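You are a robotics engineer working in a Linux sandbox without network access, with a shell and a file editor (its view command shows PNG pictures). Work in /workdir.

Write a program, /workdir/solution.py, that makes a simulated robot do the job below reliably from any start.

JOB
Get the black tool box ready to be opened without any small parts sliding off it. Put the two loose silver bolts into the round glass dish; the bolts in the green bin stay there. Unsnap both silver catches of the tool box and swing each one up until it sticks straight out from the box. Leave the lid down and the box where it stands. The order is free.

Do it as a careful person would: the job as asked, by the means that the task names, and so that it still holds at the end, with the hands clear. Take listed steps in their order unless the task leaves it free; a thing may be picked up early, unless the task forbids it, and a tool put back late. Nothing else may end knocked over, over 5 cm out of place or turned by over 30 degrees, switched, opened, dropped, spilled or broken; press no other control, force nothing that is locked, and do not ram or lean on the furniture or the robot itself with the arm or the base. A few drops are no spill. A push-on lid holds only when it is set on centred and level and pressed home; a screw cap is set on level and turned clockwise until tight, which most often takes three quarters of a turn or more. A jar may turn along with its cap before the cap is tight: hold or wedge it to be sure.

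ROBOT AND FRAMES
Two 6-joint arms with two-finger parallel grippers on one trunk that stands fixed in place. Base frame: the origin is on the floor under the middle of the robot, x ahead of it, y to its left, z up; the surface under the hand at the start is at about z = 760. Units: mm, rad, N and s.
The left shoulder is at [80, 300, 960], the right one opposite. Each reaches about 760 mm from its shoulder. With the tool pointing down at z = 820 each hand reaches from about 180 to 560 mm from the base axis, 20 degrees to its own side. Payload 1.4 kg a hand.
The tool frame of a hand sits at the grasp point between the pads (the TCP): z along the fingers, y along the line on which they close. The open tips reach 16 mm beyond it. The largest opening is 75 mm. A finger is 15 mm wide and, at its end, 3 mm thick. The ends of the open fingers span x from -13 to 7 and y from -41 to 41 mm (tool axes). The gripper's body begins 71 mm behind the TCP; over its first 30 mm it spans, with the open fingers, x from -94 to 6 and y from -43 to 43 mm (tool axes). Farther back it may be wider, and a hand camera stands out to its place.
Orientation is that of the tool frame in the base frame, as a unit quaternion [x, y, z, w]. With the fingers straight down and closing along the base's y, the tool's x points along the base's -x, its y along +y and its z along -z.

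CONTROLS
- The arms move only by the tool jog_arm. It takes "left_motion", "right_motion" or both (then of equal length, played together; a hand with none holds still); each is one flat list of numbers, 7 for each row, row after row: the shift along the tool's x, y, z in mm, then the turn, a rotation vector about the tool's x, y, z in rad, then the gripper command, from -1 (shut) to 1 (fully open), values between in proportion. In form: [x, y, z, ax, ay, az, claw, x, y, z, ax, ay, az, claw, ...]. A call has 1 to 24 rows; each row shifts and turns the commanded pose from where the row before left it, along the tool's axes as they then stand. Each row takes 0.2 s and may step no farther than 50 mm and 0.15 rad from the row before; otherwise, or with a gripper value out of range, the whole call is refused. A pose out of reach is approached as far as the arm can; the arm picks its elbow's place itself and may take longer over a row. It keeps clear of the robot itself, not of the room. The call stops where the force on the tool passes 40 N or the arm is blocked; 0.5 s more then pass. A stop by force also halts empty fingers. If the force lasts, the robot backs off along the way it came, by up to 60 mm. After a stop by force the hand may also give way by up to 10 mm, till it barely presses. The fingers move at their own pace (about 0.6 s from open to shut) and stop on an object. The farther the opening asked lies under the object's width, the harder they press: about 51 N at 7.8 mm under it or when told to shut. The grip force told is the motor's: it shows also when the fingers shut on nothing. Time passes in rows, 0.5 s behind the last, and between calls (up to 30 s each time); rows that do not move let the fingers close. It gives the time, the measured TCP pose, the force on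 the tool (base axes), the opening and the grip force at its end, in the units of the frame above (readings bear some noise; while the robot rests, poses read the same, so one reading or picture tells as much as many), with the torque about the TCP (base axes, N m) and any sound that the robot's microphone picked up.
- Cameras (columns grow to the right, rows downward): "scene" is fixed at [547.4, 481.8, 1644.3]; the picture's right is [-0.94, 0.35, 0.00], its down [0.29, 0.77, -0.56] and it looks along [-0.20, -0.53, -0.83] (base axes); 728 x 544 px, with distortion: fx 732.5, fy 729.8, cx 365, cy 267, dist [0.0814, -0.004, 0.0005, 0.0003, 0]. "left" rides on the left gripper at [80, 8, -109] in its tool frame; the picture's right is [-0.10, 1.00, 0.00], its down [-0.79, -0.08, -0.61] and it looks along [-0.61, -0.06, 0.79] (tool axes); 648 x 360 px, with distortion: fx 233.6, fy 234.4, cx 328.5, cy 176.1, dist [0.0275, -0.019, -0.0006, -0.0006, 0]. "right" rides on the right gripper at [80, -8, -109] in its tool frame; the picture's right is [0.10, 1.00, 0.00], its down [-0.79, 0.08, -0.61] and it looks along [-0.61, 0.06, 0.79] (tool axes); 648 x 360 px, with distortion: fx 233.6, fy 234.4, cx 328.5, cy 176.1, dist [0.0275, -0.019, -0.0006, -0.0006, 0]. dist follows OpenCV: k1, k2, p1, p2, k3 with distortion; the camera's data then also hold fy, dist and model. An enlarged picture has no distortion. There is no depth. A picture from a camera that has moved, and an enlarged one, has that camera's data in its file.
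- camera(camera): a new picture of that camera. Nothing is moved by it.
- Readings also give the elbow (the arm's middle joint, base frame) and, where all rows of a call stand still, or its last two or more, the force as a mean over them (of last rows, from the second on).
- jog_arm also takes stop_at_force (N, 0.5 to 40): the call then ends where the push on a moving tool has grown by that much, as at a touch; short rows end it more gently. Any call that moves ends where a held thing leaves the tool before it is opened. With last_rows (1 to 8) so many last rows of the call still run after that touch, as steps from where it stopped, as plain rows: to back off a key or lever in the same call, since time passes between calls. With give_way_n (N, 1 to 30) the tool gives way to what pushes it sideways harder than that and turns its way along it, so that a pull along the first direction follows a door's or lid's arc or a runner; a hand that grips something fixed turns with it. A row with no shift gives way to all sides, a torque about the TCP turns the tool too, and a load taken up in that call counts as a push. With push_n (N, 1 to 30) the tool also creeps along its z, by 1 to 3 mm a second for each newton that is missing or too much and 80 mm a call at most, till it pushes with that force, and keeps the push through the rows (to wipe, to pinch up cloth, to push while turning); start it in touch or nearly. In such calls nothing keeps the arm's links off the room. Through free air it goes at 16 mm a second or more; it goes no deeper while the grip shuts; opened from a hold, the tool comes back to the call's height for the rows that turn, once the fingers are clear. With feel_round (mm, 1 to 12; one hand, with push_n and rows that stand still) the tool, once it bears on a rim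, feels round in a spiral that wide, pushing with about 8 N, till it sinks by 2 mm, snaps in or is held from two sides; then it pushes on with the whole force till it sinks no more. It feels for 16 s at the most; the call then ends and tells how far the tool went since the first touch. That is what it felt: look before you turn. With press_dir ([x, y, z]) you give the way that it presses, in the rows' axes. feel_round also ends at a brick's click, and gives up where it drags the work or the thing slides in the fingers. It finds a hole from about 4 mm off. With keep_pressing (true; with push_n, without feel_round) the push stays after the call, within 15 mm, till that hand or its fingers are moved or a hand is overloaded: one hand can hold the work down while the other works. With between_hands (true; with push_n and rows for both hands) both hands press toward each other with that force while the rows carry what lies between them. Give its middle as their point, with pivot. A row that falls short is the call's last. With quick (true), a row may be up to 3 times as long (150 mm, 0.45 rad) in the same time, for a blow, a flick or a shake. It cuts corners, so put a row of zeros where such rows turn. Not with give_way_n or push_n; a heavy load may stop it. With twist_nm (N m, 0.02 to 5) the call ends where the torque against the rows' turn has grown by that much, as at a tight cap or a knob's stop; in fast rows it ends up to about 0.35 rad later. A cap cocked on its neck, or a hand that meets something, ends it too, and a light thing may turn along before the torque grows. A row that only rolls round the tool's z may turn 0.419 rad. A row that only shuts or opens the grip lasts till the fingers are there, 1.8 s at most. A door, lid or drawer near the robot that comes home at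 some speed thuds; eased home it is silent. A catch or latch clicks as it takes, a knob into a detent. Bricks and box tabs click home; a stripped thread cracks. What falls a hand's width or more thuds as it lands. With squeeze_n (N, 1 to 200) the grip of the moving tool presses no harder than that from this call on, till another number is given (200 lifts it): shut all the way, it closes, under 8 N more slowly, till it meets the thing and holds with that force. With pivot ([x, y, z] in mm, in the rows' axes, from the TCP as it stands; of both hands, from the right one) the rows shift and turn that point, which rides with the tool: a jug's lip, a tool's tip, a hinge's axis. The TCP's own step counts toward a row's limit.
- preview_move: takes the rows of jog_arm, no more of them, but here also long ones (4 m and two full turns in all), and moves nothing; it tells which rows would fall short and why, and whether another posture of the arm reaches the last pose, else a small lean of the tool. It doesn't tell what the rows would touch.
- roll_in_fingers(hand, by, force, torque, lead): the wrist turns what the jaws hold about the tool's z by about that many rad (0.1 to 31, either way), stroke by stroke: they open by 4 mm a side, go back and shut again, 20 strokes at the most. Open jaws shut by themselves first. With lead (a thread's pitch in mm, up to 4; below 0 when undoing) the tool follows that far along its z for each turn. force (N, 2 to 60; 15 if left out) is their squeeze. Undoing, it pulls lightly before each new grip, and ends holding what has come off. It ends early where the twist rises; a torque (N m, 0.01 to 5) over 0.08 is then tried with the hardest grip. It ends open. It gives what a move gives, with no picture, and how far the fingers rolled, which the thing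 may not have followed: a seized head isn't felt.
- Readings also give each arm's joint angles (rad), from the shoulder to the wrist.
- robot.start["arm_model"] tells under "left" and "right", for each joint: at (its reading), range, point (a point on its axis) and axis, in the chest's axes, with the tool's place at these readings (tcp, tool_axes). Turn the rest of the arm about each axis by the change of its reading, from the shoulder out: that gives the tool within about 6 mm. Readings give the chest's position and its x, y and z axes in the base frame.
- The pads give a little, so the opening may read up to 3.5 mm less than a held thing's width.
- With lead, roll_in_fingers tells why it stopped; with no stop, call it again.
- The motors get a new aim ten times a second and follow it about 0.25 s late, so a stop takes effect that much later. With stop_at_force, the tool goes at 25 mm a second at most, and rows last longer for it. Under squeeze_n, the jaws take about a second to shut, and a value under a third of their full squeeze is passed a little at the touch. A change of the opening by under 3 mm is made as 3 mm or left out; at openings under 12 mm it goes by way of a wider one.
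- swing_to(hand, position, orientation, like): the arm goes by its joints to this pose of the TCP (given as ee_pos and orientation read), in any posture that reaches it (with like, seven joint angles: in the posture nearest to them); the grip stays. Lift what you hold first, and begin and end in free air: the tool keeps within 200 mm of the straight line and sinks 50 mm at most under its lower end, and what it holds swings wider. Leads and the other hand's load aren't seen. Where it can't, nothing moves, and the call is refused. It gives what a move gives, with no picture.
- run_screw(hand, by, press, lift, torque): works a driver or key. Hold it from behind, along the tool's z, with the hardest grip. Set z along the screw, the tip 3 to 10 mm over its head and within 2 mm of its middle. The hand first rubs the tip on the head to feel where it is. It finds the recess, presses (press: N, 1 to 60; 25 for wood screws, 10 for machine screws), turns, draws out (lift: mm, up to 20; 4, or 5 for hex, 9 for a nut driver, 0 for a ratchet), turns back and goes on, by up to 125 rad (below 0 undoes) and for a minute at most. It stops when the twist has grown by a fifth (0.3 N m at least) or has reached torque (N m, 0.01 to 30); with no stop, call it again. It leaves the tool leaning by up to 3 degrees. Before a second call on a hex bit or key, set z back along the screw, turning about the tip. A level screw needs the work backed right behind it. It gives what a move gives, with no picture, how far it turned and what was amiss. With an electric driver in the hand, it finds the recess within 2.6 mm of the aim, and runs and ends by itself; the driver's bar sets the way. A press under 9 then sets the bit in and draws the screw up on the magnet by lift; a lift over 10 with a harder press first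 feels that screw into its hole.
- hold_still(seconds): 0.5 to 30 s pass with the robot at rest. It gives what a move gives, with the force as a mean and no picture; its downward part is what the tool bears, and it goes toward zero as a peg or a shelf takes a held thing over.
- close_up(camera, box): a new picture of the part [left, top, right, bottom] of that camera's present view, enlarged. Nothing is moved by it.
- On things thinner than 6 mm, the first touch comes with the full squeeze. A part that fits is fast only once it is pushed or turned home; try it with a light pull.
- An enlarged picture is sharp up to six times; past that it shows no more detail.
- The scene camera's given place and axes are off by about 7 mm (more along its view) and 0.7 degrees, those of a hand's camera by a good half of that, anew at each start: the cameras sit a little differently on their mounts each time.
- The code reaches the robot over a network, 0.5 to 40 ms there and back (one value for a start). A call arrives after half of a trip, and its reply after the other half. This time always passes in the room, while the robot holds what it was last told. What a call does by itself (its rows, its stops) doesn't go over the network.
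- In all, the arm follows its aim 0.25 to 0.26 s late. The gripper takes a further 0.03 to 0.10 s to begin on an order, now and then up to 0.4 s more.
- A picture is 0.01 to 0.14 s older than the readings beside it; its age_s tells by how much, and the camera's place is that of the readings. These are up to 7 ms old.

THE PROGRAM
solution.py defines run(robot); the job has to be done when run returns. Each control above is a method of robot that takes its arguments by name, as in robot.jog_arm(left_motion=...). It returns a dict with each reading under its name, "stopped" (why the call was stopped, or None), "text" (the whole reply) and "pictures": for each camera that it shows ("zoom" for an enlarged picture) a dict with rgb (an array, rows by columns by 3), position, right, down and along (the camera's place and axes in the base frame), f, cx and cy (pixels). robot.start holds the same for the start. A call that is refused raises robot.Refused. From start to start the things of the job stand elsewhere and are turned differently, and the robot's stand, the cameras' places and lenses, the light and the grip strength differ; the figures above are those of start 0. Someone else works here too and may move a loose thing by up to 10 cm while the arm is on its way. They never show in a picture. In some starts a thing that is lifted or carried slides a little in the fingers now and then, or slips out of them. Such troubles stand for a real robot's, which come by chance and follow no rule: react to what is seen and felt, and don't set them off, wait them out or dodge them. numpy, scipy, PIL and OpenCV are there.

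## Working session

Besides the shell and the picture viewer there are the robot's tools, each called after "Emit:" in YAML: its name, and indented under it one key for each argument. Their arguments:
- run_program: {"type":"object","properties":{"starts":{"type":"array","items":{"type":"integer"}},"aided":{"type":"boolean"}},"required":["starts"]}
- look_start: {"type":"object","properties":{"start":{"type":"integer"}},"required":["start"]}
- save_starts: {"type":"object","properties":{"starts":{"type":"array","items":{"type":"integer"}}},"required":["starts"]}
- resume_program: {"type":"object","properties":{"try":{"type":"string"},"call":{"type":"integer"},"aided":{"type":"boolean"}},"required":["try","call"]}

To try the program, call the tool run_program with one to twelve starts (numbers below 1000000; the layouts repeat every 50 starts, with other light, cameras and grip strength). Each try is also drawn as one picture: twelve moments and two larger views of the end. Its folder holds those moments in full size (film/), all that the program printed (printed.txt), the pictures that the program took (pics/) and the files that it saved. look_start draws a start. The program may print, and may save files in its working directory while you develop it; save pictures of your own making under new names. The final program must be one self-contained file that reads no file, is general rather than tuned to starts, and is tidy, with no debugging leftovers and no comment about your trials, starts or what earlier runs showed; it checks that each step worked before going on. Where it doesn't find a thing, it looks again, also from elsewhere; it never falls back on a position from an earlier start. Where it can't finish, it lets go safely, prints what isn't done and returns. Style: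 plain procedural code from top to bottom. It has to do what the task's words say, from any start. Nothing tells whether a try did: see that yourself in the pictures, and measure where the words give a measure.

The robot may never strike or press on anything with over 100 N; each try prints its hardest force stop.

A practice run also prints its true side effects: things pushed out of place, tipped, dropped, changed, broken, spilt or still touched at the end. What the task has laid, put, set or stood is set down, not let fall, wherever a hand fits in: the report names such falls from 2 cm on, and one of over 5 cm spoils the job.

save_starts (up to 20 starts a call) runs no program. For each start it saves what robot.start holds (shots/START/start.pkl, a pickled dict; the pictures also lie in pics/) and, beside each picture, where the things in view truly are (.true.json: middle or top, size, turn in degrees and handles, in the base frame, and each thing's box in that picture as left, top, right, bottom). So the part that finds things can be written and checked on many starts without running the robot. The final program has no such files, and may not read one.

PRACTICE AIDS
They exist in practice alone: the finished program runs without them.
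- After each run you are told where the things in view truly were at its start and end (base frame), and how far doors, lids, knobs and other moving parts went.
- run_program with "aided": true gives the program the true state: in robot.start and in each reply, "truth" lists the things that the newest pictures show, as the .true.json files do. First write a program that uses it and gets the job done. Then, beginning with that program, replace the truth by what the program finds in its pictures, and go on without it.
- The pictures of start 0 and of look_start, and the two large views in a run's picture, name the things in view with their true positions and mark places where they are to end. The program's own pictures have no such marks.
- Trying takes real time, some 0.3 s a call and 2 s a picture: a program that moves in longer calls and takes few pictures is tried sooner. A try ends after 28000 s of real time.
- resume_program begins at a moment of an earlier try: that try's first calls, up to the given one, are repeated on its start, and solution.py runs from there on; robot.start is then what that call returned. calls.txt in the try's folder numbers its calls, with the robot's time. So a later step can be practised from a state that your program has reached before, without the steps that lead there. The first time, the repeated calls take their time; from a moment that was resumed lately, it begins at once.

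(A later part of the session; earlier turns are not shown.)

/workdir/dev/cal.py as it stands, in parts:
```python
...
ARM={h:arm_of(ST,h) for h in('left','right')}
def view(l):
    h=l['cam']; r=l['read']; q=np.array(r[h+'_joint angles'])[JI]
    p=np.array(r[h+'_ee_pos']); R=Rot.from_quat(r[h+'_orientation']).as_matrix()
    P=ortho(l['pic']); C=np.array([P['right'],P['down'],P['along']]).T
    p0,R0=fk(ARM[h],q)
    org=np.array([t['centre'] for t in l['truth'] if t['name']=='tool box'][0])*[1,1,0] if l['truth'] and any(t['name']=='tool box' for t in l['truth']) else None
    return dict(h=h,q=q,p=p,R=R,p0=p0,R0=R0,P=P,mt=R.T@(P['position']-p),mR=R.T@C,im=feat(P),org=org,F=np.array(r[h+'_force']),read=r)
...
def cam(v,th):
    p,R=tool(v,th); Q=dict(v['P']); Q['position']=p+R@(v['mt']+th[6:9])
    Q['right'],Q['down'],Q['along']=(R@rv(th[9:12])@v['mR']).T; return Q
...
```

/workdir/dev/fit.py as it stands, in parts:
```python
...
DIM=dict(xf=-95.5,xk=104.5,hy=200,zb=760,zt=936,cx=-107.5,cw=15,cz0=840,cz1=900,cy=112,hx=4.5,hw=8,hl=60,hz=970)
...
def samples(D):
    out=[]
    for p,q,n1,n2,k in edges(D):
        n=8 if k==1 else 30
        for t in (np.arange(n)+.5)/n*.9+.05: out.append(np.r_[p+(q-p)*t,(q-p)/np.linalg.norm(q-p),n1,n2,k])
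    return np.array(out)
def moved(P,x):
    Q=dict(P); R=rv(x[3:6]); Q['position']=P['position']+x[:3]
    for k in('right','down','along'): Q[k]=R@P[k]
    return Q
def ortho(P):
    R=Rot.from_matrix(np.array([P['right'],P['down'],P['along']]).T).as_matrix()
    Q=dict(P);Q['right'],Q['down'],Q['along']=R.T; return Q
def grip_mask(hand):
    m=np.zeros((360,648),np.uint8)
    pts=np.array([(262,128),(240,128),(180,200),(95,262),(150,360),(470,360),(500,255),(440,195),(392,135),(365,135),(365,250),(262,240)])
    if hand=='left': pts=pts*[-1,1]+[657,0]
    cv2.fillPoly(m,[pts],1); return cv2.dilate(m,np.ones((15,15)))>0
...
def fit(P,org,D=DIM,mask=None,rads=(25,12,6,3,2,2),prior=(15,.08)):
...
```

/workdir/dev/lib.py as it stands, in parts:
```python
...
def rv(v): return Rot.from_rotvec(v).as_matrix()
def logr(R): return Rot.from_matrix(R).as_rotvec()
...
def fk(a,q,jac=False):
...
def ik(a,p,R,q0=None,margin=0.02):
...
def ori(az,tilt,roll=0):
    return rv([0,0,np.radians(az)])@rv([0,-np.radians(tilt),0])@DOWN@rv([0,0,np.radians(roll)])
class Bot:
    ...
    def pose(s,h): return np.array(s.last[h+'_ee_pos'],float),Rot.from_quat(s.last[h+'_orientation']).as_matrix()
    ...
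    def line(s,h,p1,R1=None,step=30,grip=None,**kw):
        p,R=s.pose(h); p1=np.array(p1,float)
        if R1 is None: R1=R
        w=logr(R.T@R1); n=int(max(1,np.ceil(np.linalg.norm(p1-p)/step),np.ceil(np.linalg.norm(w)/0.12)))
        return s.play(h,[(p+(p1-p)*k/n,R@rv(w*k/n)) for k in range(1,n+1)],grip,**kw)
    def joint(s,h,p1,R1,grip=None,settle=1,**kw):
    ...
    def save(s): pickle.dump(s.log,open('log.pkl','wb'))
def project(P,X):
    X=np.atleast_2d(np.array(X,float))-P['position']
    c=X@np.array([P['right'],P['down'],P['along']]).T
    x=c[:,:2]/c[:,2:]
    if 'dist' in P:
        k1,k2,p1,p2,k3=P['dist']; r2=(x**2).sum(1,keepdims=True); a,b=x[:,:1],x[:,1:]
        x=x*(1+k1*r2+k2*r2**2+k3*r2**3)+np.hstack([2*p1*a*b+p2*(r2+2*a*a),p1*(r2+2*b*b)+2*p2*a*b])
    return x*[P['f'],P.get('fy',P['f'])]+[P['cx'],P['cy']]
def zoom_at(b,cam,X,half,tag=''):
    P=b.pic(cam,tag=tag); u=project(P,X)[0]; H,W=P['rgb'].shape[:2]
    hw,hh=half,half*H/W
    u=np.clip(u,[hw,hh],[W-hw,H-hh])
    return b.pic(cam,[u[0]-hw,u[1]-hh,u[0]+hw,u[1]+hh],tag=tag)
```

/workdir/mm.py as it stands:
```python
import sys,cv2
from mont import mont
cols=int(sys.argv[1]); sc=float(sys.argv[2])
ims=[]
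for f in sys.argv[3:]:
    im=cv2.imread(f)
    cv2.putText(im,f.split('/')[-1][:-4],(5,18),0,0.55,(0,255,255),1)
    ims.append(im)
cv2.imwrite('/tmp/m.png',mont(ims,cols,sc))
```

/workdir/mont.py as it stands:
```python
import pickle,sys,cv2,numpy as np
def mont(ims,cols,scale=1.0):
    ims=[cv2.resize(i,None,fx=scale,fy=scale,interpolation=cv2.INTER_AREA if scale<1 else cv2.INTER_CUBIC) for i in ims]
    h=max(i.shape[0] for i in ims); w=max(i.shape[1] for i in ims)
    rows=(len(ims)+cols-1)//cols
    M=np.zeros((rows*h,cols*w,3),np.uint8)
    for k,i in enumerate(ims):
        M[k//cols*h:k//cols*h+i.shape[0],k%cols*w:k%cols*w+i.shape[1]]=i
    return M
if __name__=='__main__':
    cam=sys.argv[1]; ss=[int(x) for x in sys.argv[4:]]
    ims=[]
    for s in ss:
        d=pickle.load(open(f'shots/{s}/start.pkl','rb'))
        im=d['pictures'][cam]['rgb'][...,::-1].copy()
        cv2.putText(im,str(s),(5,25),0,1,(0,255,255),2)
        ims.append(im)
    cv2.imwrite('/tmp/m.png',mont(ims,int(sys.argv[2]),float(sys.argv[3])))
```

```bash
cd /workdir && cat > /tmp/a.py <<'E'
import sys; sys.path.insert(0,'/workdir/dev')
from cal import *
TH=pickle.load(open('/tmp/th.pkl','rb'))
V=[]
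for s in (1,3,6,22):
    L=pickle.load(open(f'/workdir/runs/008_start{s}/log.pkl','rb'))
    org=view([l for l in L if l['cam']=='right'][0])['org']
    for l in L:
        if l['cam']!='scene':
            v=view(l); v['org']=org; v['s']=s; v['Pc']=cam(v,TH[s,v['h']]); v['mask']=grip_mask(v['h']); V.append(v)
        elif l['box'] is not None:
            P=ortho(l['pic']); F=fit(P,org,rads=(30,15,8,4),prior=(7,.012))
            print(s,F['x'][:3],np.degrees(F['x'][3:]),F['good'],F['tot'])
            V.append(dict(h='scene',org=org,Pc=F['P'],mask=None,s=s))
D=dict(DIM); keys=['xk','zt','cx','cw','cz0','cz1','zb','cy']
for it in range(4):
    A=np.zeros((len(keys),)*2); bb=np.zeros(len(keys)); tot=0;good=0
    S=samples(D); dS=[samples({**D,k:D[k]+1})[:,:3]-S[:,:3] for k in keys]
    for v in V:
        F=fit(v['Pc'],v['org'],D,v['mask'],rads=(6,3,2))
        if F is None: continue
        v['Pc']=F['P']; v['F_']=F; i,n=F['i'],F['n']; X=S[i,:3]+v['org']; u=project(F['P'],X)
        r=((u-F['tgt'])*n).sum(1); w=F['w']**2/(1+(r/.4)**2)
        Jp=np.array([((project(moved(F['P'],e),X)-u)*n).sum(1) for e in np.diag([.1,.1,.1,.001,.001,.001])]).T
        Jd=np.array([((project(F['P'],X+d[i])-u)*n).sum(1) for d in dS]).T
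        H=np.linalg.inv(Jp.T@(Jp*w[:,None])+1e-5*np.eye(6)); B=Jd.T@(Jp*w[:,None])
        A+=Jd.T@(Jd*w[:,None])-B@H@B.T; bb+=Jd.T@(r*w)-B@H@(Jp.T@(r*w)); tot+=F['tot'];good+=F['good']
    dd=-np.linalg.solve(A+np.eye(len(keys))*1,bb)*1.5
    for k,d in zip(keys,dd): D[k]+=d
    print({k:round(float(D[k]),2) for k in keys},good/tot)
pickle.dump([{k:x for k,x in v.items() if k not in('im','mask')} for v in V],open('/tmp/V.pkl','wb'))
E
time python3 /tmp/a.py
```

```text
1 [ 0.48 -2.   -3.68] [ 0.7  -0.11 -0.16] 187 291
3 [ 0.38  0.33 -8.08] [0.37 0.02 0.16] 145 197
6 [-5.02 -4.65 -3.86] [-0.32 -0.26  0.02] 113 150
22 [ 22.95  -4.27 -47.53] [1.84 0.23 1.22] 108 163
{'xk': 104.32, 'zt': 936.63, 'cx': -108.58, 'cw': 15.75, 'cz0': 837.18, 'cz1': 901.0, 'zb': 761.18, 'cy': 112.17} 0.7392893078430334
{'xk': 104.29, 'zt': 936.35, 'cx': -108.95, 'cw': 15.8, 'cz0': 837.77, 'cz1': 900.95, 'zb': 760.92, 'cy': 112.18} 0.829418641726007
{'xk': 104.25, 'zt': 936.33, 'cx': -109.04, 'cw': 15.79, 'cz0': 837.81, 'cz1': 900.95, 'zb': 760.91, 'cy': 112.18} 0.8324028287339821
{'xk': 104.24, 'zt': 936.34, 'cx': -109.05, 'cw': 15.78, 'cz0': 837.81, 'cz1': 900.94, 'zb': 760.92, 'cy': 112.18} 0.8324643541178974
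real	0m15.054s
user	0m14.463s
sys	0m0.606s
```

```bash
cd /workdir && sed -i 's/^DIM=.*/DIM=dict(xf=-95.5,xk=104.5,hy=200,zb=760.8,zt=936.3,cx=-109,cw=15.8,cz0=837.8,cz1=901,cy=112.1,hx=4.5,hw=8,hl=60,hz=970)/' dev/fit.py && cat > /tmp/a.py <<'E'
import sys; sys.path.insert(0,'/workdir/dev')
from cal import *
V=[v for v in pickle.load(open('/tmp/V.pkl','rb')) if v['h']!='scene' and 'F_' in v]
S=samples(DIM)
for v in V:
    F=v['F_']; i,n=F['i'],F['n']; X=S[i,:3]+v['org']; u=project(F['P'],X)
    r=((u-F['tgt'])*n).sum(1); w=F['w']**2/(1+(r/.4)**2)
    Jp=np.array([((project(moved(F['P'],e),X)-u)*n).sum(1)/abs(e).sum() for e in np.diag([.1,.1,.1,.001,.001,.001])]).T
    v['cov']=np.linalg.inv(Jp.T@(Jp*w[:,None])+1e-6*np.eye(6))*.6**2+np.diag([.3]*3+[.001]*3)**2
    v['W']=np.linalg.cholesky(np.linalg.inv(v['cov'])).T
    v['sd']=np.sqrt(np.diag(v['cov']))
def diff(P,Q):
    return np.r_[P['position']-Q['position'],logr(np.array([P['right'],P['down'],P['along']]).T@np.array([Q['right'],Q['down'],Q['along']]))]
def grav(v):
    p,R,J,pts=fk(ARM[v['h']],v['q'],True); ax=J[3:].T
    com=[(pts[1]+pts[2])/2,(pts[2]+pts[3])/2,pts[3],pts[4],p+R@[-44,0,-100]]; m=[1.2,1.0,.45,.4,.7]
    return np.array([sum(m[k]*ax[j]@np.cross(com[k]-pts[j],[0,0,-9.81e-3]) for k in range(5) if k+1>=j) for j in range(6)])
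for v in V: v['g']=grav(v)
for s in (1,3,6,22):
  for h in('right',):
    U=[v for v in V if v['s']==s and v['h']==h and v['F_']['good']>.75*v['F_']['tot'] and v['sd'][:3].max()<1.5]
    for name in('off','sag'):
        sig=np.r_[[.05]*6,[10]*3,[.02]*3,[.01]*3]
        def camx(v,th):
            t=th[:12].copy()
            if name=='sag': t[1:4]+=th[12:15]*v['g'][1:4]
            return cam(v,t)
        def res(th): return np.concatenate([v['W']@diff(v['F_']['P'],camx(v,th)) for v in U]+[th/sig])
        o=least_squares(res,np.zeros(15),loss='soft_l1',x_scale=sig); th=o.x
        print(s,h,name,len(U),'cost %.0f'%o.cost,np.degrees(th[:6]),th[6:9],np.degrees(th[9:12]),np.degrees(th[12:]))
    for v in U:
        d=diff(v['F_']['P'],camx(v,th)); print('    ',d[:3],np.degrees(d[3:]),v['sd'][:3],'q',v['q'],'F',v['F'])
E
time python3 /tmp/a.py
```

```text
1 right off 13 cost 83 [-0.23 -0.16  0.12 -0.53 -0.86  3.56] [ 3.16  7.99 -5.81] [-0.05 -0.17  0.07] [0. 0. 0.]
1 right sag 13 cost 68 [-0.2  -0.7   0.93 -0.56 -0.79  3.54] [ 2.3   7.71 -5.48] [-0.12 -0.1   0.09] [ 0.04 -0.06 -0.3 ]
     [ 0.94 -2.14 -0.08] [-0.04 -0.22 -0.14] [0.61 0.51 0.99] q [ 0.1  -0.22  2.58 -0.1   1.14  0.21] F [0.9 0.1 3. ]
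     [0.09 0.03 0.78] [ 0.07  0.22 -0.16] [0.77 0.59 0.85] q [ 0.31 -0.22  2.21  0.32  1.18 -0.2 ] F [ 1.3  0.7 -0.9]
     [0.67 0.19 1.92] [-0.07  0.42  0.11] [0.57 0.51 1.06] q [ 0.65 -0.24  2.63 -0.19  1.55 -0.66] F [2.  1.9 2. ]
     [-1.98  0.7  -1.21] [-0.08 -0.27 -0.05] [0.77 0.81 0.82] q [ 0.33  0.18  1.26  1.26  1.46 -0.7 ] F [-6.2 -1.2 -5.6]
     [ 1.1  -2.2   0.66] [0.14 0.16 0.12] [0.6  1.03 1.27] q [ 1.07 -0.03  2.08  0.49  2.35  1.25] F [ 0.7 -0.6  0.1]
     [-0.33 -0.01  0.47] [0.28 0.2  0.16] [0.71 0.92 0.84] q [0.88 0.25 1.23 1.19 2.07 0.57] F [0.1 1.4 0.5]
     [ 0.18 -0.83  2.47] [-0.08  0.25 -0.19] [0.64 0.52 0.72] q [ 0.26 -0.26  2.27  0.17  1.19 -0.42] F [-3.4  0.1 -0.8]
     [ 0.99 -1.95 -0.4 ] [ 0.01 -0.06  0.12] [0.57 0.54 0.59] q [ 0.59 -0.04  2.08  0.14  1.7   0.48] F [-2.5 -3.  -0.2]
     [ 1.05  1.66 -1.39] [-0.12  0.04 -0.14] [1.05 1.11 0.84] q [ 0.53  0.31  1.5   0.95  1.51 -0.31] F [-7.3 -4.5 -3.8]
     [-0.62 -1.47 -2.31] [ 0.33 -0.14  0.05] [0.73 0.98 0.86] q [0.7  0.2  1.32 1.27 1.74 0.99] F [-1.7 -2.5 -4.7]
     [ 1.07 -0.28  1.87] [0.02 0.4  0.07] [0.82 0.79 1.01] q [ 0.83 -0.24  2.08  0.65  2.01 -0.06] F [-0.3 -3.  -3.9]
     [-2.02  3.5   1.  ] [-0.13 -0.04 -0.19] [0.57 0.9  0.99] q [ 0.55  0.72  0.7   0.92  1.74 -0.36] F [-8.3 -6.3 -5. ]
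     [-2.77  1.22  0.11] [-0.27 -0.23 -0.16] [0.89 0.86 1.43] q [0.36 0.56 0.79 1.15 1.52 0.23] F [-0.8 -0.6 -3. ]
3 right off 11 cost 53 [-0.46  0.68 -1.41  2.35 -0.3  -0.61] [ 4.5   2.56 -5.51] [ 0.19 -0.28 -0.23] [0. 0. 0.]
3 right sag 11 cost 48 [-0.53  0.86 -1.71  1.9  -0.41 -0.67] [ 4.46  2.81 -5.12] [ 0.26 -0.26 -0.25] [-0.03  0.04  0.7 ]
     [ 0.34  0.27 -0.18] [ 0.12 -0.04  0.04] [0.83 0.68 1.03] q [-0.31 -0.13  2.08  0.69  1.06 -0.23] F [-0.5  0.2  2.5]
     [-0.47  1.1   1.54] [-0.09  0.04 -0.14] [0.82 0.98 0.8 ] q [0.19 0.34 0.98 1.38 1.57 0.6 ] F [-8.3 -2.1 -8.6]
     [-0.1  -0.32 -0.57] [-0.17 -0.13 -0.21] [0.88 0.63 1.41] q [ 0.46  0.01  2.35  0.34  1.51 -0.74] F [ 5.2  2.9 -1.3]
     [ 0.53 -1.37  0.05] [ 0.04 -0.01  0.2 ] [0.68 0.42 0.8 ] q [ 0.53  0.33  1.96  0.19  1.65 -0.6 ] F [-6.5 -4.7 -0.2]
     [ 2.01 -1.32  0.7 ] [-0.24  0.14  0.44] [0.67 0.73 0.79] q [ 0.56  0.27  1.36  1.01  1.64 -0.27] F [-0.1 -1.8 -4. ]
     [ 0.66 -0.18 -0.17] [0.03 0.09 0.14] [0.86 0.75 0.96] q [ 0.05 -0.08  1.95  0.8   1.42  0.19] F [5.5 0.4 2.1]
     [0.06 1.71 1.03] [-0.03 -0.02  0.03] [0.82 0.77 0.81] q [-0.13 -0.03  1.89  0.72  1.11 -0.75] F [-3.7  1.5 -2.5]
     [3.73 2.53 2.01] [-0.2   0.39 -0.08] [1.1  1.17 1.14] q [ 0.29  0.12  1.43  1.16  1.46 -0.27] F [-0.8 -1.2 -0.6]
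     [ 1.3  -0.31 -0.3 ] [-0.09  0.18 -0.12] [1.14 0.64 1.25] q [-0.05  0.45  1.36  1.15  1.28 -0.28] F [-3.   1.4 -2.4]
     [-0.55  0.2  -0.95] [ 0.   -0.35  0.08] [0.56 0.58 0.74] q [0.34 0.15 1.89 0.52 1.66 0.2 ] F [-7.4 -2.2 -2.6]
     [-0.46  0.22 -1.74] [ 0.18 -0.03 -0.16] [0.65 0.5  0.75] q [ 0.04 -0.09  1.86  0.56  1.14 -0.02] F [3.4 2.2 0.4]
6 right off 11 cost 83 [-0.2  -0.82  1.15 -1.82 -1.15 -1.18] [-9.28  3.88 -0.07] [ 0.32 -0.3  -0.36] [0. 0. 0.]
6 right sag 11 cost 73 [ 0.21 -1.36  0.95 -1.62 -0.67 -0.88] [-9.93  2.43 -0.03] [ 0.1  -0.19 -0.29] [ 0.1   0.07 -0.37]
     [-0.97  0.48  0.85] [ 0.14  0.14 -0.19] [0.52 0.82 0.83] q [1.08 0.21 1.5  1.17 2.33 0.47] F [-1.9 -7.3 -3.6]
     [-2.87  0.39  4.4 ] [-0.14  0.01 -0.16] [0.89 0.75 0.89] q [-0.31 -0.84  2.24  0.92  0.97 -1.14] F [1.3 2.1 4.1]
     [0.09 1.   1.54] [ 0.3   0.26 -0.35] [0.5  0.81 0.75] q [1.07 0.27 1.45 1.26 2.33 0.55] F [-1.  -8.  -3.6]
     [-1.06  1.41  0.27] [-0.17  0.04  0.11] [0.49 0.66 0.61] q [ 0.87 -0.1   2.    0.71  2.1   0.59] F [1.8 4.3 2.1]
     [-0.56  0.9  -1.39] [-0.12 -0.13 -0.08] [0.85 0.54 0.92] q [ 0.16 -0.31  2.51  0.32  1.26  0.34] F [3.8 1.3 1.5]
     [-1.53 -0.58 -1.02] [ 0.29 -0.2  -0.07] [0.51 0.65 0.55] q [0.68 0.21 1.49 1.09 1.8  0.44] F [-4.  -3.7 -3.5]
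     [-1.91 -1.98  0.29] [ 0.05 -0.   -0.05] [0.82 0.62 0.85] q [-0.24 -0.53  1.9   1.01  1.12 -0.24] F [1.1 1.  2.1]
     [ 0.37 -1.42 -1.05] [ 0.01 -0.3  -0.28] [0.45 0.37 0.66] q [-0.02 -0.21  2.51  0.12  1.19  0.24] F [-2.5 -1.6  2. ]
     [ 0.15 -0.82 -1.06] [ 0.09 -0.18  0.03] [0.55 0.4  0.87] q [-0.02 -0.43  2.55  0.13  1.27  0.32] F [3.5 1.6 1.2]
     [ 1.01 -0.71 -1.16] [-0.17 -0.11  0.06] [0.47 0.61 0.73] q [ 0.83 -0.04  2.27  0.28  2.11  0.63] F [-1.  -2.8  1.7]
     [-0.43  2.42 -1.06] [-0.23 -0.34  0.03] [0.73 0.53 0.52] q [ 0.42 -0.07  2.33  0.38  1.4  -1.12] F [2.4 2.7 0.6]
22 right off 14 cost 102 [ 0.49 -0.77  0.8  -1.55  1.31  1.19] [-2.93  3.58  1.28] [ 0.23 -0.49  0.06] [0. 0. 0.]
22 right sag 14 cost 84 [ 0.55 -1.55  2.18 -1.53  1.21  1.26] [-4.03  3.5   2.47] [ 0.34 -0.48  0.05] [ 0.08 -0.21  0.07]
     [-0.33 -0.03 -1.35] [ 0.07 -0.18 -0.02] [0.81 0.71 1.09] q [ 0.54 -0.07  2.31  0.07  1.63  0.71] F [-0.8 -0.8  2.1]
     [-0.42 -0.57 -3.2 ] [ 0.15 -0.49 -0.03] [0.54 0.57 0.85] q [0.5  0.5  1.72 0.43 1.54 0.73] F [-3.  -1.9  0.2]
     [-0.32  0.4   0.12] [-0.1  -0.06 -0.05] [0.82 0.73 1.08] q [ 0.83 -0.13  2.32  0.05  2.16  0.46] F [3.7 3.4 0.8]
     [0.35 2.45 1.22] [-0.24  0.05  0.16] [0.66 0.55 0.77] q [ 0.71 -0.04  2.04  0.17  1.79 -0.01] F [ 0.   1.4 -0.1]
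     [-0.5  -0.03 -0.77] [ 0.09 -0.09 -0.06] [0.7  0.68 0.74] q [0.49 0.16 1.71 0.73 1.59 0.67] F [-3.3 -2.  -1.3]
     [-0.88  1.28 -1.24] [-0.04 -0.19 -0.14] [0.68 0.74 0.64] q [ 0.32  0.27  1.35  1.01  1.28 -0.45] F [-0.3  0.3 -1.2]
     [-2.01 -1.58 -1.85] [ 0.12 -0.37  0.01] [1.28 0.84 1.42] q [ 0.11  0.06  1.35  1.38  1.28 -0.14] F [4.2 1.  3.4]
     [-3.29  3.78  4.18] [-0.43  0.41 -0.43] [1.15 1.33 1.06] q [0.66 0.15 1.67 0.34 1.8  0.51] F [-2.2 -2.7 -0.6]
     [-1.57  3.33  3.11] [-0.34  0.33 -0.1 ] [0.73 0.62 0.89] q [ 0.59 -0.39  2.38  0.32  1.64 -0.76] F [2.2 3.3 1.5]
     [-0.31  0.45  0.95] [0.21 0.17 0.15] [0.93 1.1  1.  ] q [0.58 0.07 1.56 1.09 1.67 0.79] F [-3.3 -1.2 -4.7]
     [-1.15  3.76  1.19] [-0.2   0.14 -0.33] [1.06 1.03 0.95] q [ 0.72  0.03  1.54  0.99  1.65 -0.11] F [-1.3 -2.6 -3.6]
     [-0.43 -3.01 -1.34] [ 0.08 -0.08  0.47] [0.89 0.97 0.92] q [0.31 0.07 1.65 0.78 1.56 0.79] F [-0.5 -1.2 -1.3]
     [-1.38  0.15  0.47] [ 0.07 -0.18 -0.28] [0.64 1.2  0.72] q [ 0.6   0.72  0.81  0.7   1.89 -0.24] F [-10.1  -8.2  -5.6]
     [-1.73 -0.71 -0.97] [-0.32 -0.32 -0.32] [0.74 0.87 1.09] q [ 0.43  0.73  0.69  0.93  1.35 -0.3 ] F [8.3 3.  2.9]
real	0m4.286s
user	0m4.361s
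sys	0m0.080s
```

```bash
cd /workdir && cat >> dev/lib.py <<'E'
def to_read(b,h,p,R):
    q,e=ik(b.arm[h],np.array(p,float),R,b.q(h)+b.dq[h],0)
    if e>1: print('IK short',e,q)
    return fk(b.arm[h],q-b.dq[h])
def true_pose(b,h): return fk(b.arm[h],b.q(h)+b.dq[h])
def tshow(b,h,tag='',org=np.zeros(3)):
    p,R=true_pose(b,h); z=R[:,2]
    print(tag,'t',b.last['t'],'tcp',p-org,'tip',p+16*z-org,'tilt %.1f az %.1f'%(np.degrees(np.arccos(-z[2])),np.degrees(np.arctan2(z[1],z[0]))),'F',b.last[h+'_force'],'open',b.last[h+'_opening'],b.last[h+'_grasp_force'],b.last.get('sound',''))
E
cat > dev/e5.py <<'E'
def run(robot):
    b=Bot(robot); h='right'
    b.dq={'right':np.radians([-0.23,-0.16,0.12,-0.53,-0.86,3.56])}
    T={t['name']:t for t in robot.start['truth']}
    org=np.array(T['tool box']['centre'])*[1,1,0]
    def tr():
        T={t['name']:t for t in b.last['truth']}
        return [T[k].get('now',T[k]['centre']) for k in('right tool box catch','tool box lid','tool box') if k in T]
    b.line(h,[380,-300,900],ori(0,20))
    R=ori(0,70)
    b.joint(h,*to_read(b,h,org+[-170,-112,850],R),grip=0.4); tshow(b,h,'pre',org)
    tip=org+[-100,-112,842]
    for i in range(3): b.line(h,*to_read(b,h,tip-16*R[:,2]-[(6 if i==0 else 0),0,0],R),step=10); tshow(b,h,'at',org)
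    zoom_at(b,h,tip,80); zoom_at(b,'scene',tip,70)
    b.last=robot.jog_arm(right_motion=[0,0,0,0,0,0,-1]); tshow(b,h,'shut',org); print(tr())
    zoom_at(b,h,tip,80); zoom_at(b,'scene',tip,70)
    p,R=b.pose(h)
    for i in range(16):
        b.last=robot.jog_arm(right_motion=list(map(float,R.T@[-3,0,0.5]))+[0,0,0,-1]); tshow(b,h,'pull %d'%(3*i+3),org); print('      ',tr(),[k for k in b.last if 'left' not in k and 'right' not in k and k not in('stopped','text','t','chest position','chest axes','truth','pictures')])
        if tr()[0]>20: break
    zoom_at(b,h,tip,80); zoom_at(b,'scene',tip,70)
    b.save()
E
cat dev/lib.py dev/e5.py > solution.py
```

```text
(no output)
```

Emit:
run_program:
  starts: [1]
  aided: true

```text
start 1: the program ran to its end; ended at 20 s after 35 calls; force stops 0; side effects: tool box right catch is still touched; picture: runs/009_start1/film.png
truly, at the start (base frame, mm): bolt middle [577.0, 68.0, 945.0], turned -124.0 degrees; glass dish middle [536.0, -321.0, 772.0], turned -96.0 degrees; bolt middle [673.0, -85.0, 945.0], turned 164.0 degrees; right tool box catch middle [519.0, -12.0, 870.0], turned to -0.0 degrees (shut 0.0, open 100.0); left tool box catch middle [519.0, 212.0, 870.0], turned to -0.0 degrees (shut 0.0, open 100.0); tool box lid middle [629.0, 100.0, 925.0], turned to -0.0 degrees (shut 0.0, open 105.0); tool box middle [625.0, 100.0, 820.0], turned -90.0 degrees; debug probe middle [728.0, -254.0, 764.0], turned -90.0 degrees; cream debug wire middle [786.0, -169.0, 782.0]; green debug wire middle [790.0, -172.0, 785.0]; blue debug wire middle [789.0, -170.0, 780.0]; purple debug wire middle [792.0, -172.0, 778.0]; flux brush middle [719.0, -560.0, 766.0], turned -90.0 degrees
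truly, at the end (base frame, mm): bolt middle [549.0, 59.0, 945.0], turned -126.0 degrees; glass dish middle [536.0, -321.0, 772.0], turned -96.0 degrees; bolt middle [640.0, -95.0, 945.0], turned 163.0 degrees; right tool box catch middle [485.0, -19.0, 871.0], turned to 8.1 degrees (shut 0.0, open 100.0); left tool box catch middle [495.0, 204.0, 870.0], turned to -0.0 degrees (shut 0.0, open 100.0); tool box middle [598.0, 89.0, 820.0], turned -92.0 degrees; tool box lid middle [601.0, 89.0, 925.0], turned to -0.0 degrees (shut 0.0, open 105.0); orange jumper wire middle [809.0, -99.0, 849.0]; cream debug wire middle [786.0, -169.0, 782.0]; debug probe middle [728.0, -254.0, 764.0], turned -90.0 degrees; blue debug wire middle [789.0, -170.0, 780.0]; green debug wire middle [790.0, -172.0, 785.0]; long white jumper wire middle [827.0, -68.0, 864.0]; pink jumper wire middle [829.0, -73.0, 859.0]; purple debug wire middle [792.0, -172.0, 778.0]; purple wire middle [832.0, -67.0, 802.0]
truly, parts that move: right tool box catch turns from 0 (shut) to 100 (open) degrees: -0 at the start, -0 to 8.1 on the way, 8.1 at the end; left tool box catch turns from 0 (shut) to 100 (open) degrees: -0 at the start, -0 to -0 on the way, -0 at the end; tool box lid turns from 0 (shut) to 105 (open) degrees: -0 at the start, -0 to -0 on the way, -0 at the end
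18] tilt 69.7 az 0.6 F [2.8, 2.5, 1.1] open 29.6 54.8 
       [0.2, -0.0, [625.0, 100.0, 820.0]] []
pull 9 t 10.6 tcp [-116.36 -108.77  847.56] tip [-101.35 -108.6   842.02] tilt 69.7 az 0.6 F [6.4, 4.6, -1.7] open 29.8 54.8 
       [0.3, -0.0, [625.0, 100.0, 820.0]] []
pull 12 t 11.3 tcp [-118.21 -108.47  848.23] tip [-103.16 -108.26  842.81] tilt 70.2 az 0.8 F [7.1, 4.1, -1.5] open 29.8 55.0 
       [1.1, -0.0, [624.0, 99.0, 820.0]] []
pull 15 t 12.0 tcp [-119.71 -109.26  848.09] tip [-104.66 -109.07  842.66] tilt 70.1 az 0.8 F [7.3, 4.5, -1.8] open 29.8 55.3 
       [1.3, -0.0, [623.0, 98.0, 820.0]] []
pull 18 t 12.8 tcp [-123.28 -109.5   848.19] tip [-108.23 -109.32  842.76] tilt 70.2 az 0.7 F [7.1, 2.1, -1.7] open 29.8 55.3 
       [1.7, -0.0, [620.0, 97.0, 820.0]] []
pull 21 t 13.5 tcp [-126.17 -111.03  847.9 ] tip [-111.12 -110.92  842.45] tilt 70.1 az 0.4 F [6.6, 3.9, -2.3] open 29.8 55.0 
       [1.9, -0.0, [618.0, 96.0, 820.0]] []
pull 24 t 14.2 tcp [-128.72 -111.1   849.  ] tip [-113.66 -111.02  843.59] tilt 70.2 az 0.3 F [9.9, 6.4, -4.7] open 29.8 54.9 
       [2.2, -0.0, [616.0, 95.0, 820.0]] []
pull 27 t 14.9 tcp [-131.78 -111.54  848.43] tip [-116.75 -111.47  842.96] tilt 70.0 az 0.3 F [7.2, 3.2, -3.2] open 29.8 54.5 
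       [2.6, -0.0, [613.0, 95.0, 820.0]] []
pull 30 t 15.7 tcp [-135.05 -112.3   848.04] tip [-120.02 -112.28  842.55] tilt 69.9 az 0.1 F [7.5, 4.4, -2.7] open 29.8 54.9 
       [2.9, -0.0, [611.0, 94.0, 820.0]] []
pull 33 t 16.4 tcp [-138.52 -113.01  847.72] tip [-123.51 -113.01  842.2 ] tilt 69.8 az -0.0 F [7.7, 2.9, -3.0] open 29.8 54.9 
       [3.5, -0.0, [608.0, 93.0, 820.0]] []
pull 36 t 17.1 tcp [-141.23 -112.51  848.16] tip [-126.21 -112.54  842.66] tilt 69.9 az -0.1 F [6.1, 2.1, -3.5] open 29.8 54.9 
       [3.9, -0.0, [606.0, 92.0, 820.0]] []
pull 39 t 17.9 tcp [-144.17 -113.05  848.59] tip [-129.14 -113.12  843.09] tilt 69.9 az -0.3 F [9.8, 4.5, -5.7] open 29.6 55.2 
       [4.3, -0.0, [604.0, 91.0, 820.0]] []
pull 42 t 18.6 tcp [-146.71 -114.45  848.65] tip [-131.7  -114.58  843.11] tilt 69.8 az -0.5 F [7.6, 3.6, -4.3] open 29.6 55.0 
       [5.2, -0.0, [602.0, 91.0, 820.0]] []
pull 45 t 19.3 tcp [-150.06 -114.13  848.88] tip [-135.05 -114.23  843.33] tilt 69.7 az -0.4 F [6.4, 2.4, -2.9] open 29.8 54.7 
       [6.9, -0.0, [601.0, 90.0, 820.0]] []
pull 48 t 20.0 tcp [-154.08 -114.41  849.12] tip [-139.09 -114.54  843.54] tilt 69.6 az -0.5 F [6.8, 3.4, -3.1] open 29.8 55.0 
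       [8.1, -0.0, [598.0, 89.0, 820.0]] []
```

```bash
cd /workdir; head -12 runs/009_start1/printed.txt; python3 mm.py 3 0.9 $(ls runs/009_start1/pics/*zoom.png)
```

```text
pre t 4.2 tcp [-170.34 -111.    849.07] tip [-155.29 -110.98  843.62] tilt 70.1 az 0.1 F [-0.7, -0.5, 2.2] open 53.0 0.0 
at t 5.8 tcp [-120.71 -113.65  848.94] tip [-105.61 -113.74  843.64] tilt 70.7 az -0.3 F [-3.1, -3.6, 3.5] open 53.0 0.0 
at t 6.5 tcp [-114.96 -111.69  848.08] tip [ -99.89 -111.71  842.7 ] tilt 70.4 az -0.1 F [-4.2, -1.7, 1.3] open 53.0 0.0 
at t 7.2 tcp [-114.4  -111.98  847.53] tip [ -99.38 -111.99  842.02] tilt 69.8 az -0.0 F [-3.6, -2.8, 1.6] open 53.0 0.0 
shut t 8.3 tcp [-114.63 -110.76  847.06] tip [ -99.63 -110.67  841.49] tilt 69.6 az 0.3 F [-3.6, -2.7, 2.2] open 29.6 54.8 
[0.3, -0.0, [625.0, 100.0, 820.0]]
pull 3 t 9.1 tcp [-115.34 -109.25  848.08] tip [-100.33 -109.12  842.52] tilt 69.7 az 0.5 F [-1.6, -2.5, 2.0] open 29.6 54.8 
       [0.3, -0.0, [625.0, 100.0, 820.0]] []
pull 6 t 9.8 tcp [-116.19 -108.61  847.74] tip [-101.18 -108.44  842.18] tilt 69.7 az 0.6 F [2.8, 2.5, 1.1] open 29.6 54.8 
       [0.2, -0.0, [625.0, 100.0, 820.0]] []
pull 9 t 10.6 tcp [-116.36 -108.77  847.56] tip [-101.35 -108.6   842.02] tilt 69.7 az 0.6 F [6.4, 4.6, -1.7] open 29.8 54.8 
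       [0.3, -0.0, [625.0, 100.0, 820.0]] []
```

View /tmp/m.png

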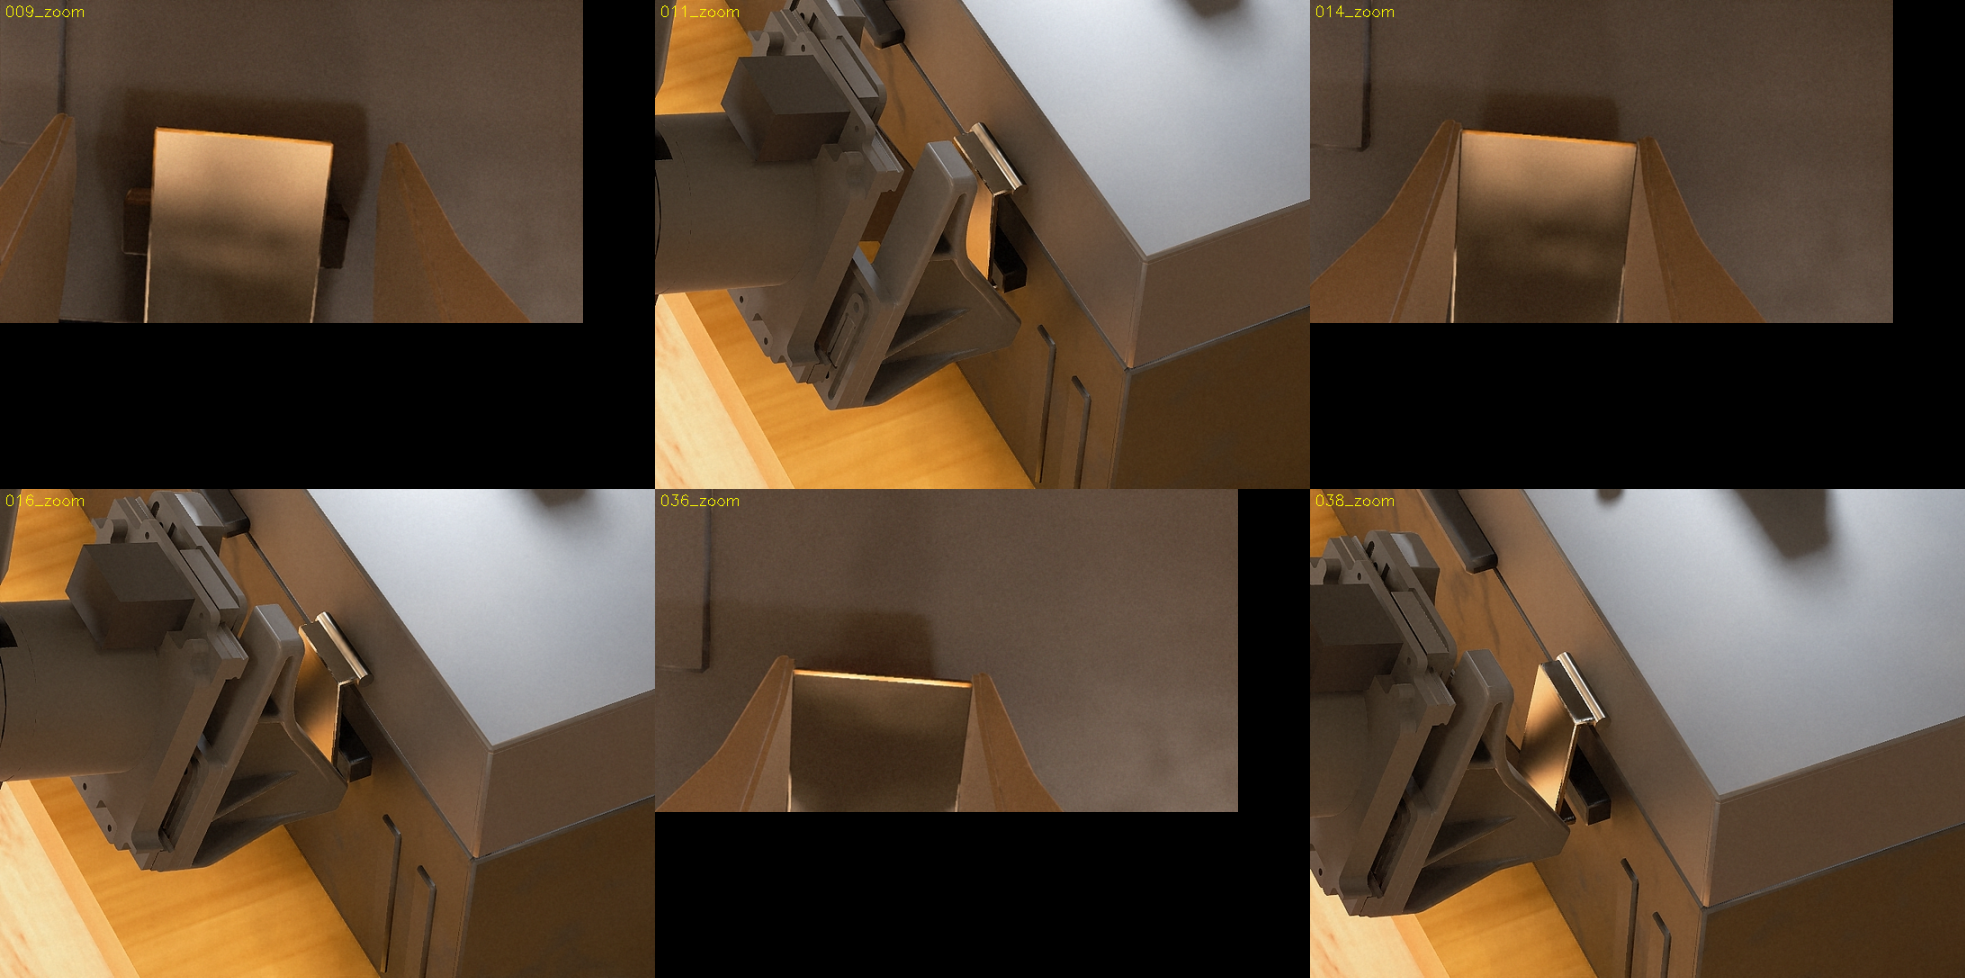

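```bash
cd /workdir && cat > dev/e5.py <<'E'
def run(robot):
    b=Bot(robot); h='right'
    b.dq={'right':np.radians([-0.23,-0.16,0.12,-0.53,-0.86,3.56])}
    T={t['name']:t for t in robot.start['truth']}
    org=np.array(T['tool box']['centre'])*[1,1,0]
    def tr():
        T={t['name']:t for t in b.last['truth']}
        return [T[k].get('now',T[k]['centre']) for k in('right tool box catch','tool box lid','tool box') if k in T],[(k,b.last[k]) for k in b.last if 'left' not in k and 'right' not in k and k not in('stopped','text','t','chest position','chest axes','truth','pictures')]
    b.line(h,[380,-300,900],ori(0,20))
    R=ori(0,58)
    b.joint(h,*to_read(b,h,org+[-170,-112,850],R),grip=0.4); tshow(b,h,'pre',org)
    tip=org+[-100,-112,840]
    for i in range(3): b.line(h,*to_read(b,h,tip-16*R[:,2]-[(6 if i==0 else 0),0,0],R),step=10); tshow(b,h,'at',org)
    b.last=robot.jog_arm(right_motion=[0,0,0,0,0,0,-1]); tshow(b,h,'shut',org); print(tr())
    zoom_at(b,'scene',tip,70)
    p,R=true_pose(b,h); piv=org+[-98,-112,898]
    Q=rv([0,np.radians(-3),0])
    print(Q@R[:,2],R[:,2])
    Q=Q if (Q@(p-piv))[0]<(p-piv)[0] else Q.T
    print(Q@R[:,2],R[:,2])
    d=R.T@(Q@(p-piv)+piv-p); w=logr(R.T@Q@R)
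    for i in range(12):
        b.last=robot.jog_arm(right_motion=list(map(float,np.r_[d,w]))+[-1]); tshow(b,h,'turn %d'%(3*i+3),org); print('      ',tr())
    zoom_at(b,h,tip,80); zoom_at(b,'scene',tip,70)
    b.save()
E
cat dev/lib.py dev/e5.py > solution.py
```

```text
(no output)
```

Emit:
run_program:
  starts: [1]
  aided: true

```text
start 1: the program ran to its end; ended at 18 s after 25 calls; force stops 0; side effects: tool box lid is still touched; tool box right catch is still touched; picture: runs/010_start1/film.png
truly, at the start (base frame, mm): bolt middle [577.0, 68.0, 945.0], turned -124.0 degrees; glass dish middle [536.0, -321.0, 772.0], turned -96.0 degrees; bolt middle [673.0, -85.0, 945.0], turned 164.0 degrees; right tool box catch middle [519.0, -12.0, 870.0], turned to -0.0 degrees (shut 0.0, open 100.0); left tool box catch middle [519.0, 212.0, 870.0], turned to -0.0 degrees (shut 0.0, open 100.0); tool box lid middle [629.0, 100.0, 925.0], turned to -0.0 degrees (shut 0.0, open 105.0); tool box middle [625.0, 100.0, 820.0], turned -90.0 degrees; debug probe middle [728.0, -254.0, 764.0], turned -90.0 degrees; cream debug wire middle [786.0, -169.0, 782.0]; green debug wire middle [790.0, -172.0, 785.0]; blue debug wire middle [789.0, -170.0, 780.0]; purple debug wire middle [792.0, -172.0, 778.0]; flux brush middle [719.0, -560.0, 766.0], turned -90.0 degrees
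truly, at the end (base frame, mm): bolt middle [576.0, 68.0, 945.0], turned -124.0 degrees; glass dish middle [536.0, -321.0, 772.0], turned -96.0 degrees; bolt middle [671.0, -86.0, 945.0], turned 164.0 degrees; right tool box catch middle [504.0, -12.0, 878.0], turned to 31.3 degrees (shut 0.0, open 100.0); left tool box catch middle [518.0, 212.0, 870.0], turned to -0.0 degrees (shut 0.0, open 100.0); tool box lid middle [628.0, 99.0, 925.0], turned to -0.0 degrees (shut 0.0, open 105.0); tool box middle [624.0, 99.0, 820.0], turned -90.0 degrees; orange jumper wire middle [809.0, -99.0, 849.0]; long white jumper wire middle [827.0, -68.0, 864.0]; pink jumper wire middle [829.0, -73.0, 859.0]; cream debug wire middle [786.0, -169.0, 782.0]; blue debug wire middle [789.0, -170.0, 780.0]; green debug wire middle [790.0, -172.0, 785.0]; debug probe middle [728.0, -254.0, 764.0], turned -90.0 degrees; purple wire middle [832.0, -67.0, 802.0]; purple debug wire middle [792.0, -172.0, 778.0]
truly, parts that move: right tool box catch turns from 0 (shut) to 100 (open) degrees: -0 at the start, -0 to 31.3 on the way, 31.3 at the end; left tool box catch turns from 0 (shut) to 100 (open) degrees: -0 at the start, -0 to -0 on the way, -0 at the end; tool box lid turns from 0 (shut) to 105 (open) degrees: -0 at the start, -0 to -0 on the way, -0 at the end
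0 0.0 
at t 7.4 tcp [-112.93 -112.04  849.61] tip [ -99.4  -112.02  841.07] tilt 57.8 az 0.1 F [-3.9, -2.8, 1.3] open 53.0 0.1 
shut t 8.8 tcp [-113.07 -110.69  848.44] tip [ -99.57 -110.58  839.85] tilt 57.6 az 0.5 F [-4.0, -2.7, 2.3] open 39.5 54.8 
([-0.0, -0.0, [625.0, 100.0, 820.0]], [])
[ 0.87  0.01 -0.49] [ 0.84  0.01 -0.54]
[ 0.81  0.01 -0.58] [ 0.84  0.01 -0.54]
turn 3 t 9.6 tcp [-113.72 -109.86  849.44] tip [-100.58 -109.77  840.31] tilt 55.2 az 0.4 F [-2.9, -4.1, 0.6] open 39.5 54.8 
       ([-0.0, -0.0, [625.0, 100.0, 820.0]], [])
turn 6 t 10.4 tcp [-115.41 -109.04  849.98] tip [-102.75 -108.95  840.2 ] tilt 52.3 az 0.4 F [-4.5, -5.5, 1.3] open 39.7 54.6 
       ([-0.0, -0.0, [625.0, 99.0, 820.0]], [])
turn 9 t 11.1 tcp [-116.17 -109.03  851.04] tip [-103.95 -108.96  840.71] tilt 49.8 az 0.3 F [-4.0, -4.3, -0.6] open 39.5 55.1 
       ([-0.0, -0.0, [624.0, 99.0, 820.0]], [])
turn 12 t 11.8 tcp [-116.96 -109.23  851.7 ] tip [-105.24 -109.21  840.8 ] tilt 47.1 az 0.1 F [-1.7, -2.3, -1.8] open 39.7 55.0 
       ([-0.0, -0.0, [624.0, 99.0, 820.0]], [])
turn 15 t 12.6 tcp [-117.57 -109.3   852.57] tip [-106.44 -109.33  841.08] tilt 44.1 az -0.1 F [-2.4, -3.2, -3.0] open 39.7 55.3 
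       ([-0.0, -0.0, [623.0, 99.0, 820.0]], [])
turn 18 t 13.8 tcp [-121.6  -109.38  852.17] tip [-111.1  -109.52  840.11] tilt 41.1 az -0.8 F [-1.9, -1.3, -2.9] open 29.4 55.1 
       ([0.4, -0.0, [624.0, 99.0, 820.0]], [])
turn 21 t 14.6 tcp [-123.96 -109.44  854.7 ] tip [-114.15 -109.63  842.06] tilt 37.8 az -1.1 F [-1.3, -0.8, -2.4] open 29.4 54.7 
       ([4.3, -0.0, [624.0, 99.0, 820.0]], [])
turn 24 t 15.3 tcp [-127.71 -109.94  857.36] tip [-118.64 -110.24  844.19] tilt 34.6 az -1.9 F [-5.0, -4.3, -1.6] open 29.3 55.2 
       ([10.0, -0.0, [624.0, 99.0, 820.0]], [])
turn 27 t 16.0 tcp [-132.23 -110.32  859.75] tip [-124.03 -110.68  846.01] tilt 30.9 az -2.5 F [-7.0, -5.5, -1.0] open 29.3 55.0 
       ([16.1, -0.0, [624.0, 99.0, 820.0]], [])
turn 30 t 16.8 tcp [-135.83 -110.03  862.96] tip [-128.37 -110.39  848.81] tilt 27.8 az -2.8 F [-7.1, -4.7, -0.9] open 29.3 55.0 
       ([21.1, -0.0, [624.0, 99.0, 820.0]], [])
turn 33 t 17.5 tcp [-139.67 -109.77  866.09] tip [-133.09 -110.19  851.51] tilt 24.3 az -3.6 F [-6.7, -5.3, -0.4] open 29.3 54.8 
       ([26.7, -0.0, [624.0, 99.0, 820.0]], [])
turn 36 t 18.2 tcp [-142.5  -110.2   869.39] tip [-136.69 -110.68  854.49] tilt 21.3 az -4.7 F [-10.0, -6.7, -0.2] open 29.3 54.5 
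       ([31.3, -0.0, [624.0, 99.0, 820.0]], [])
```

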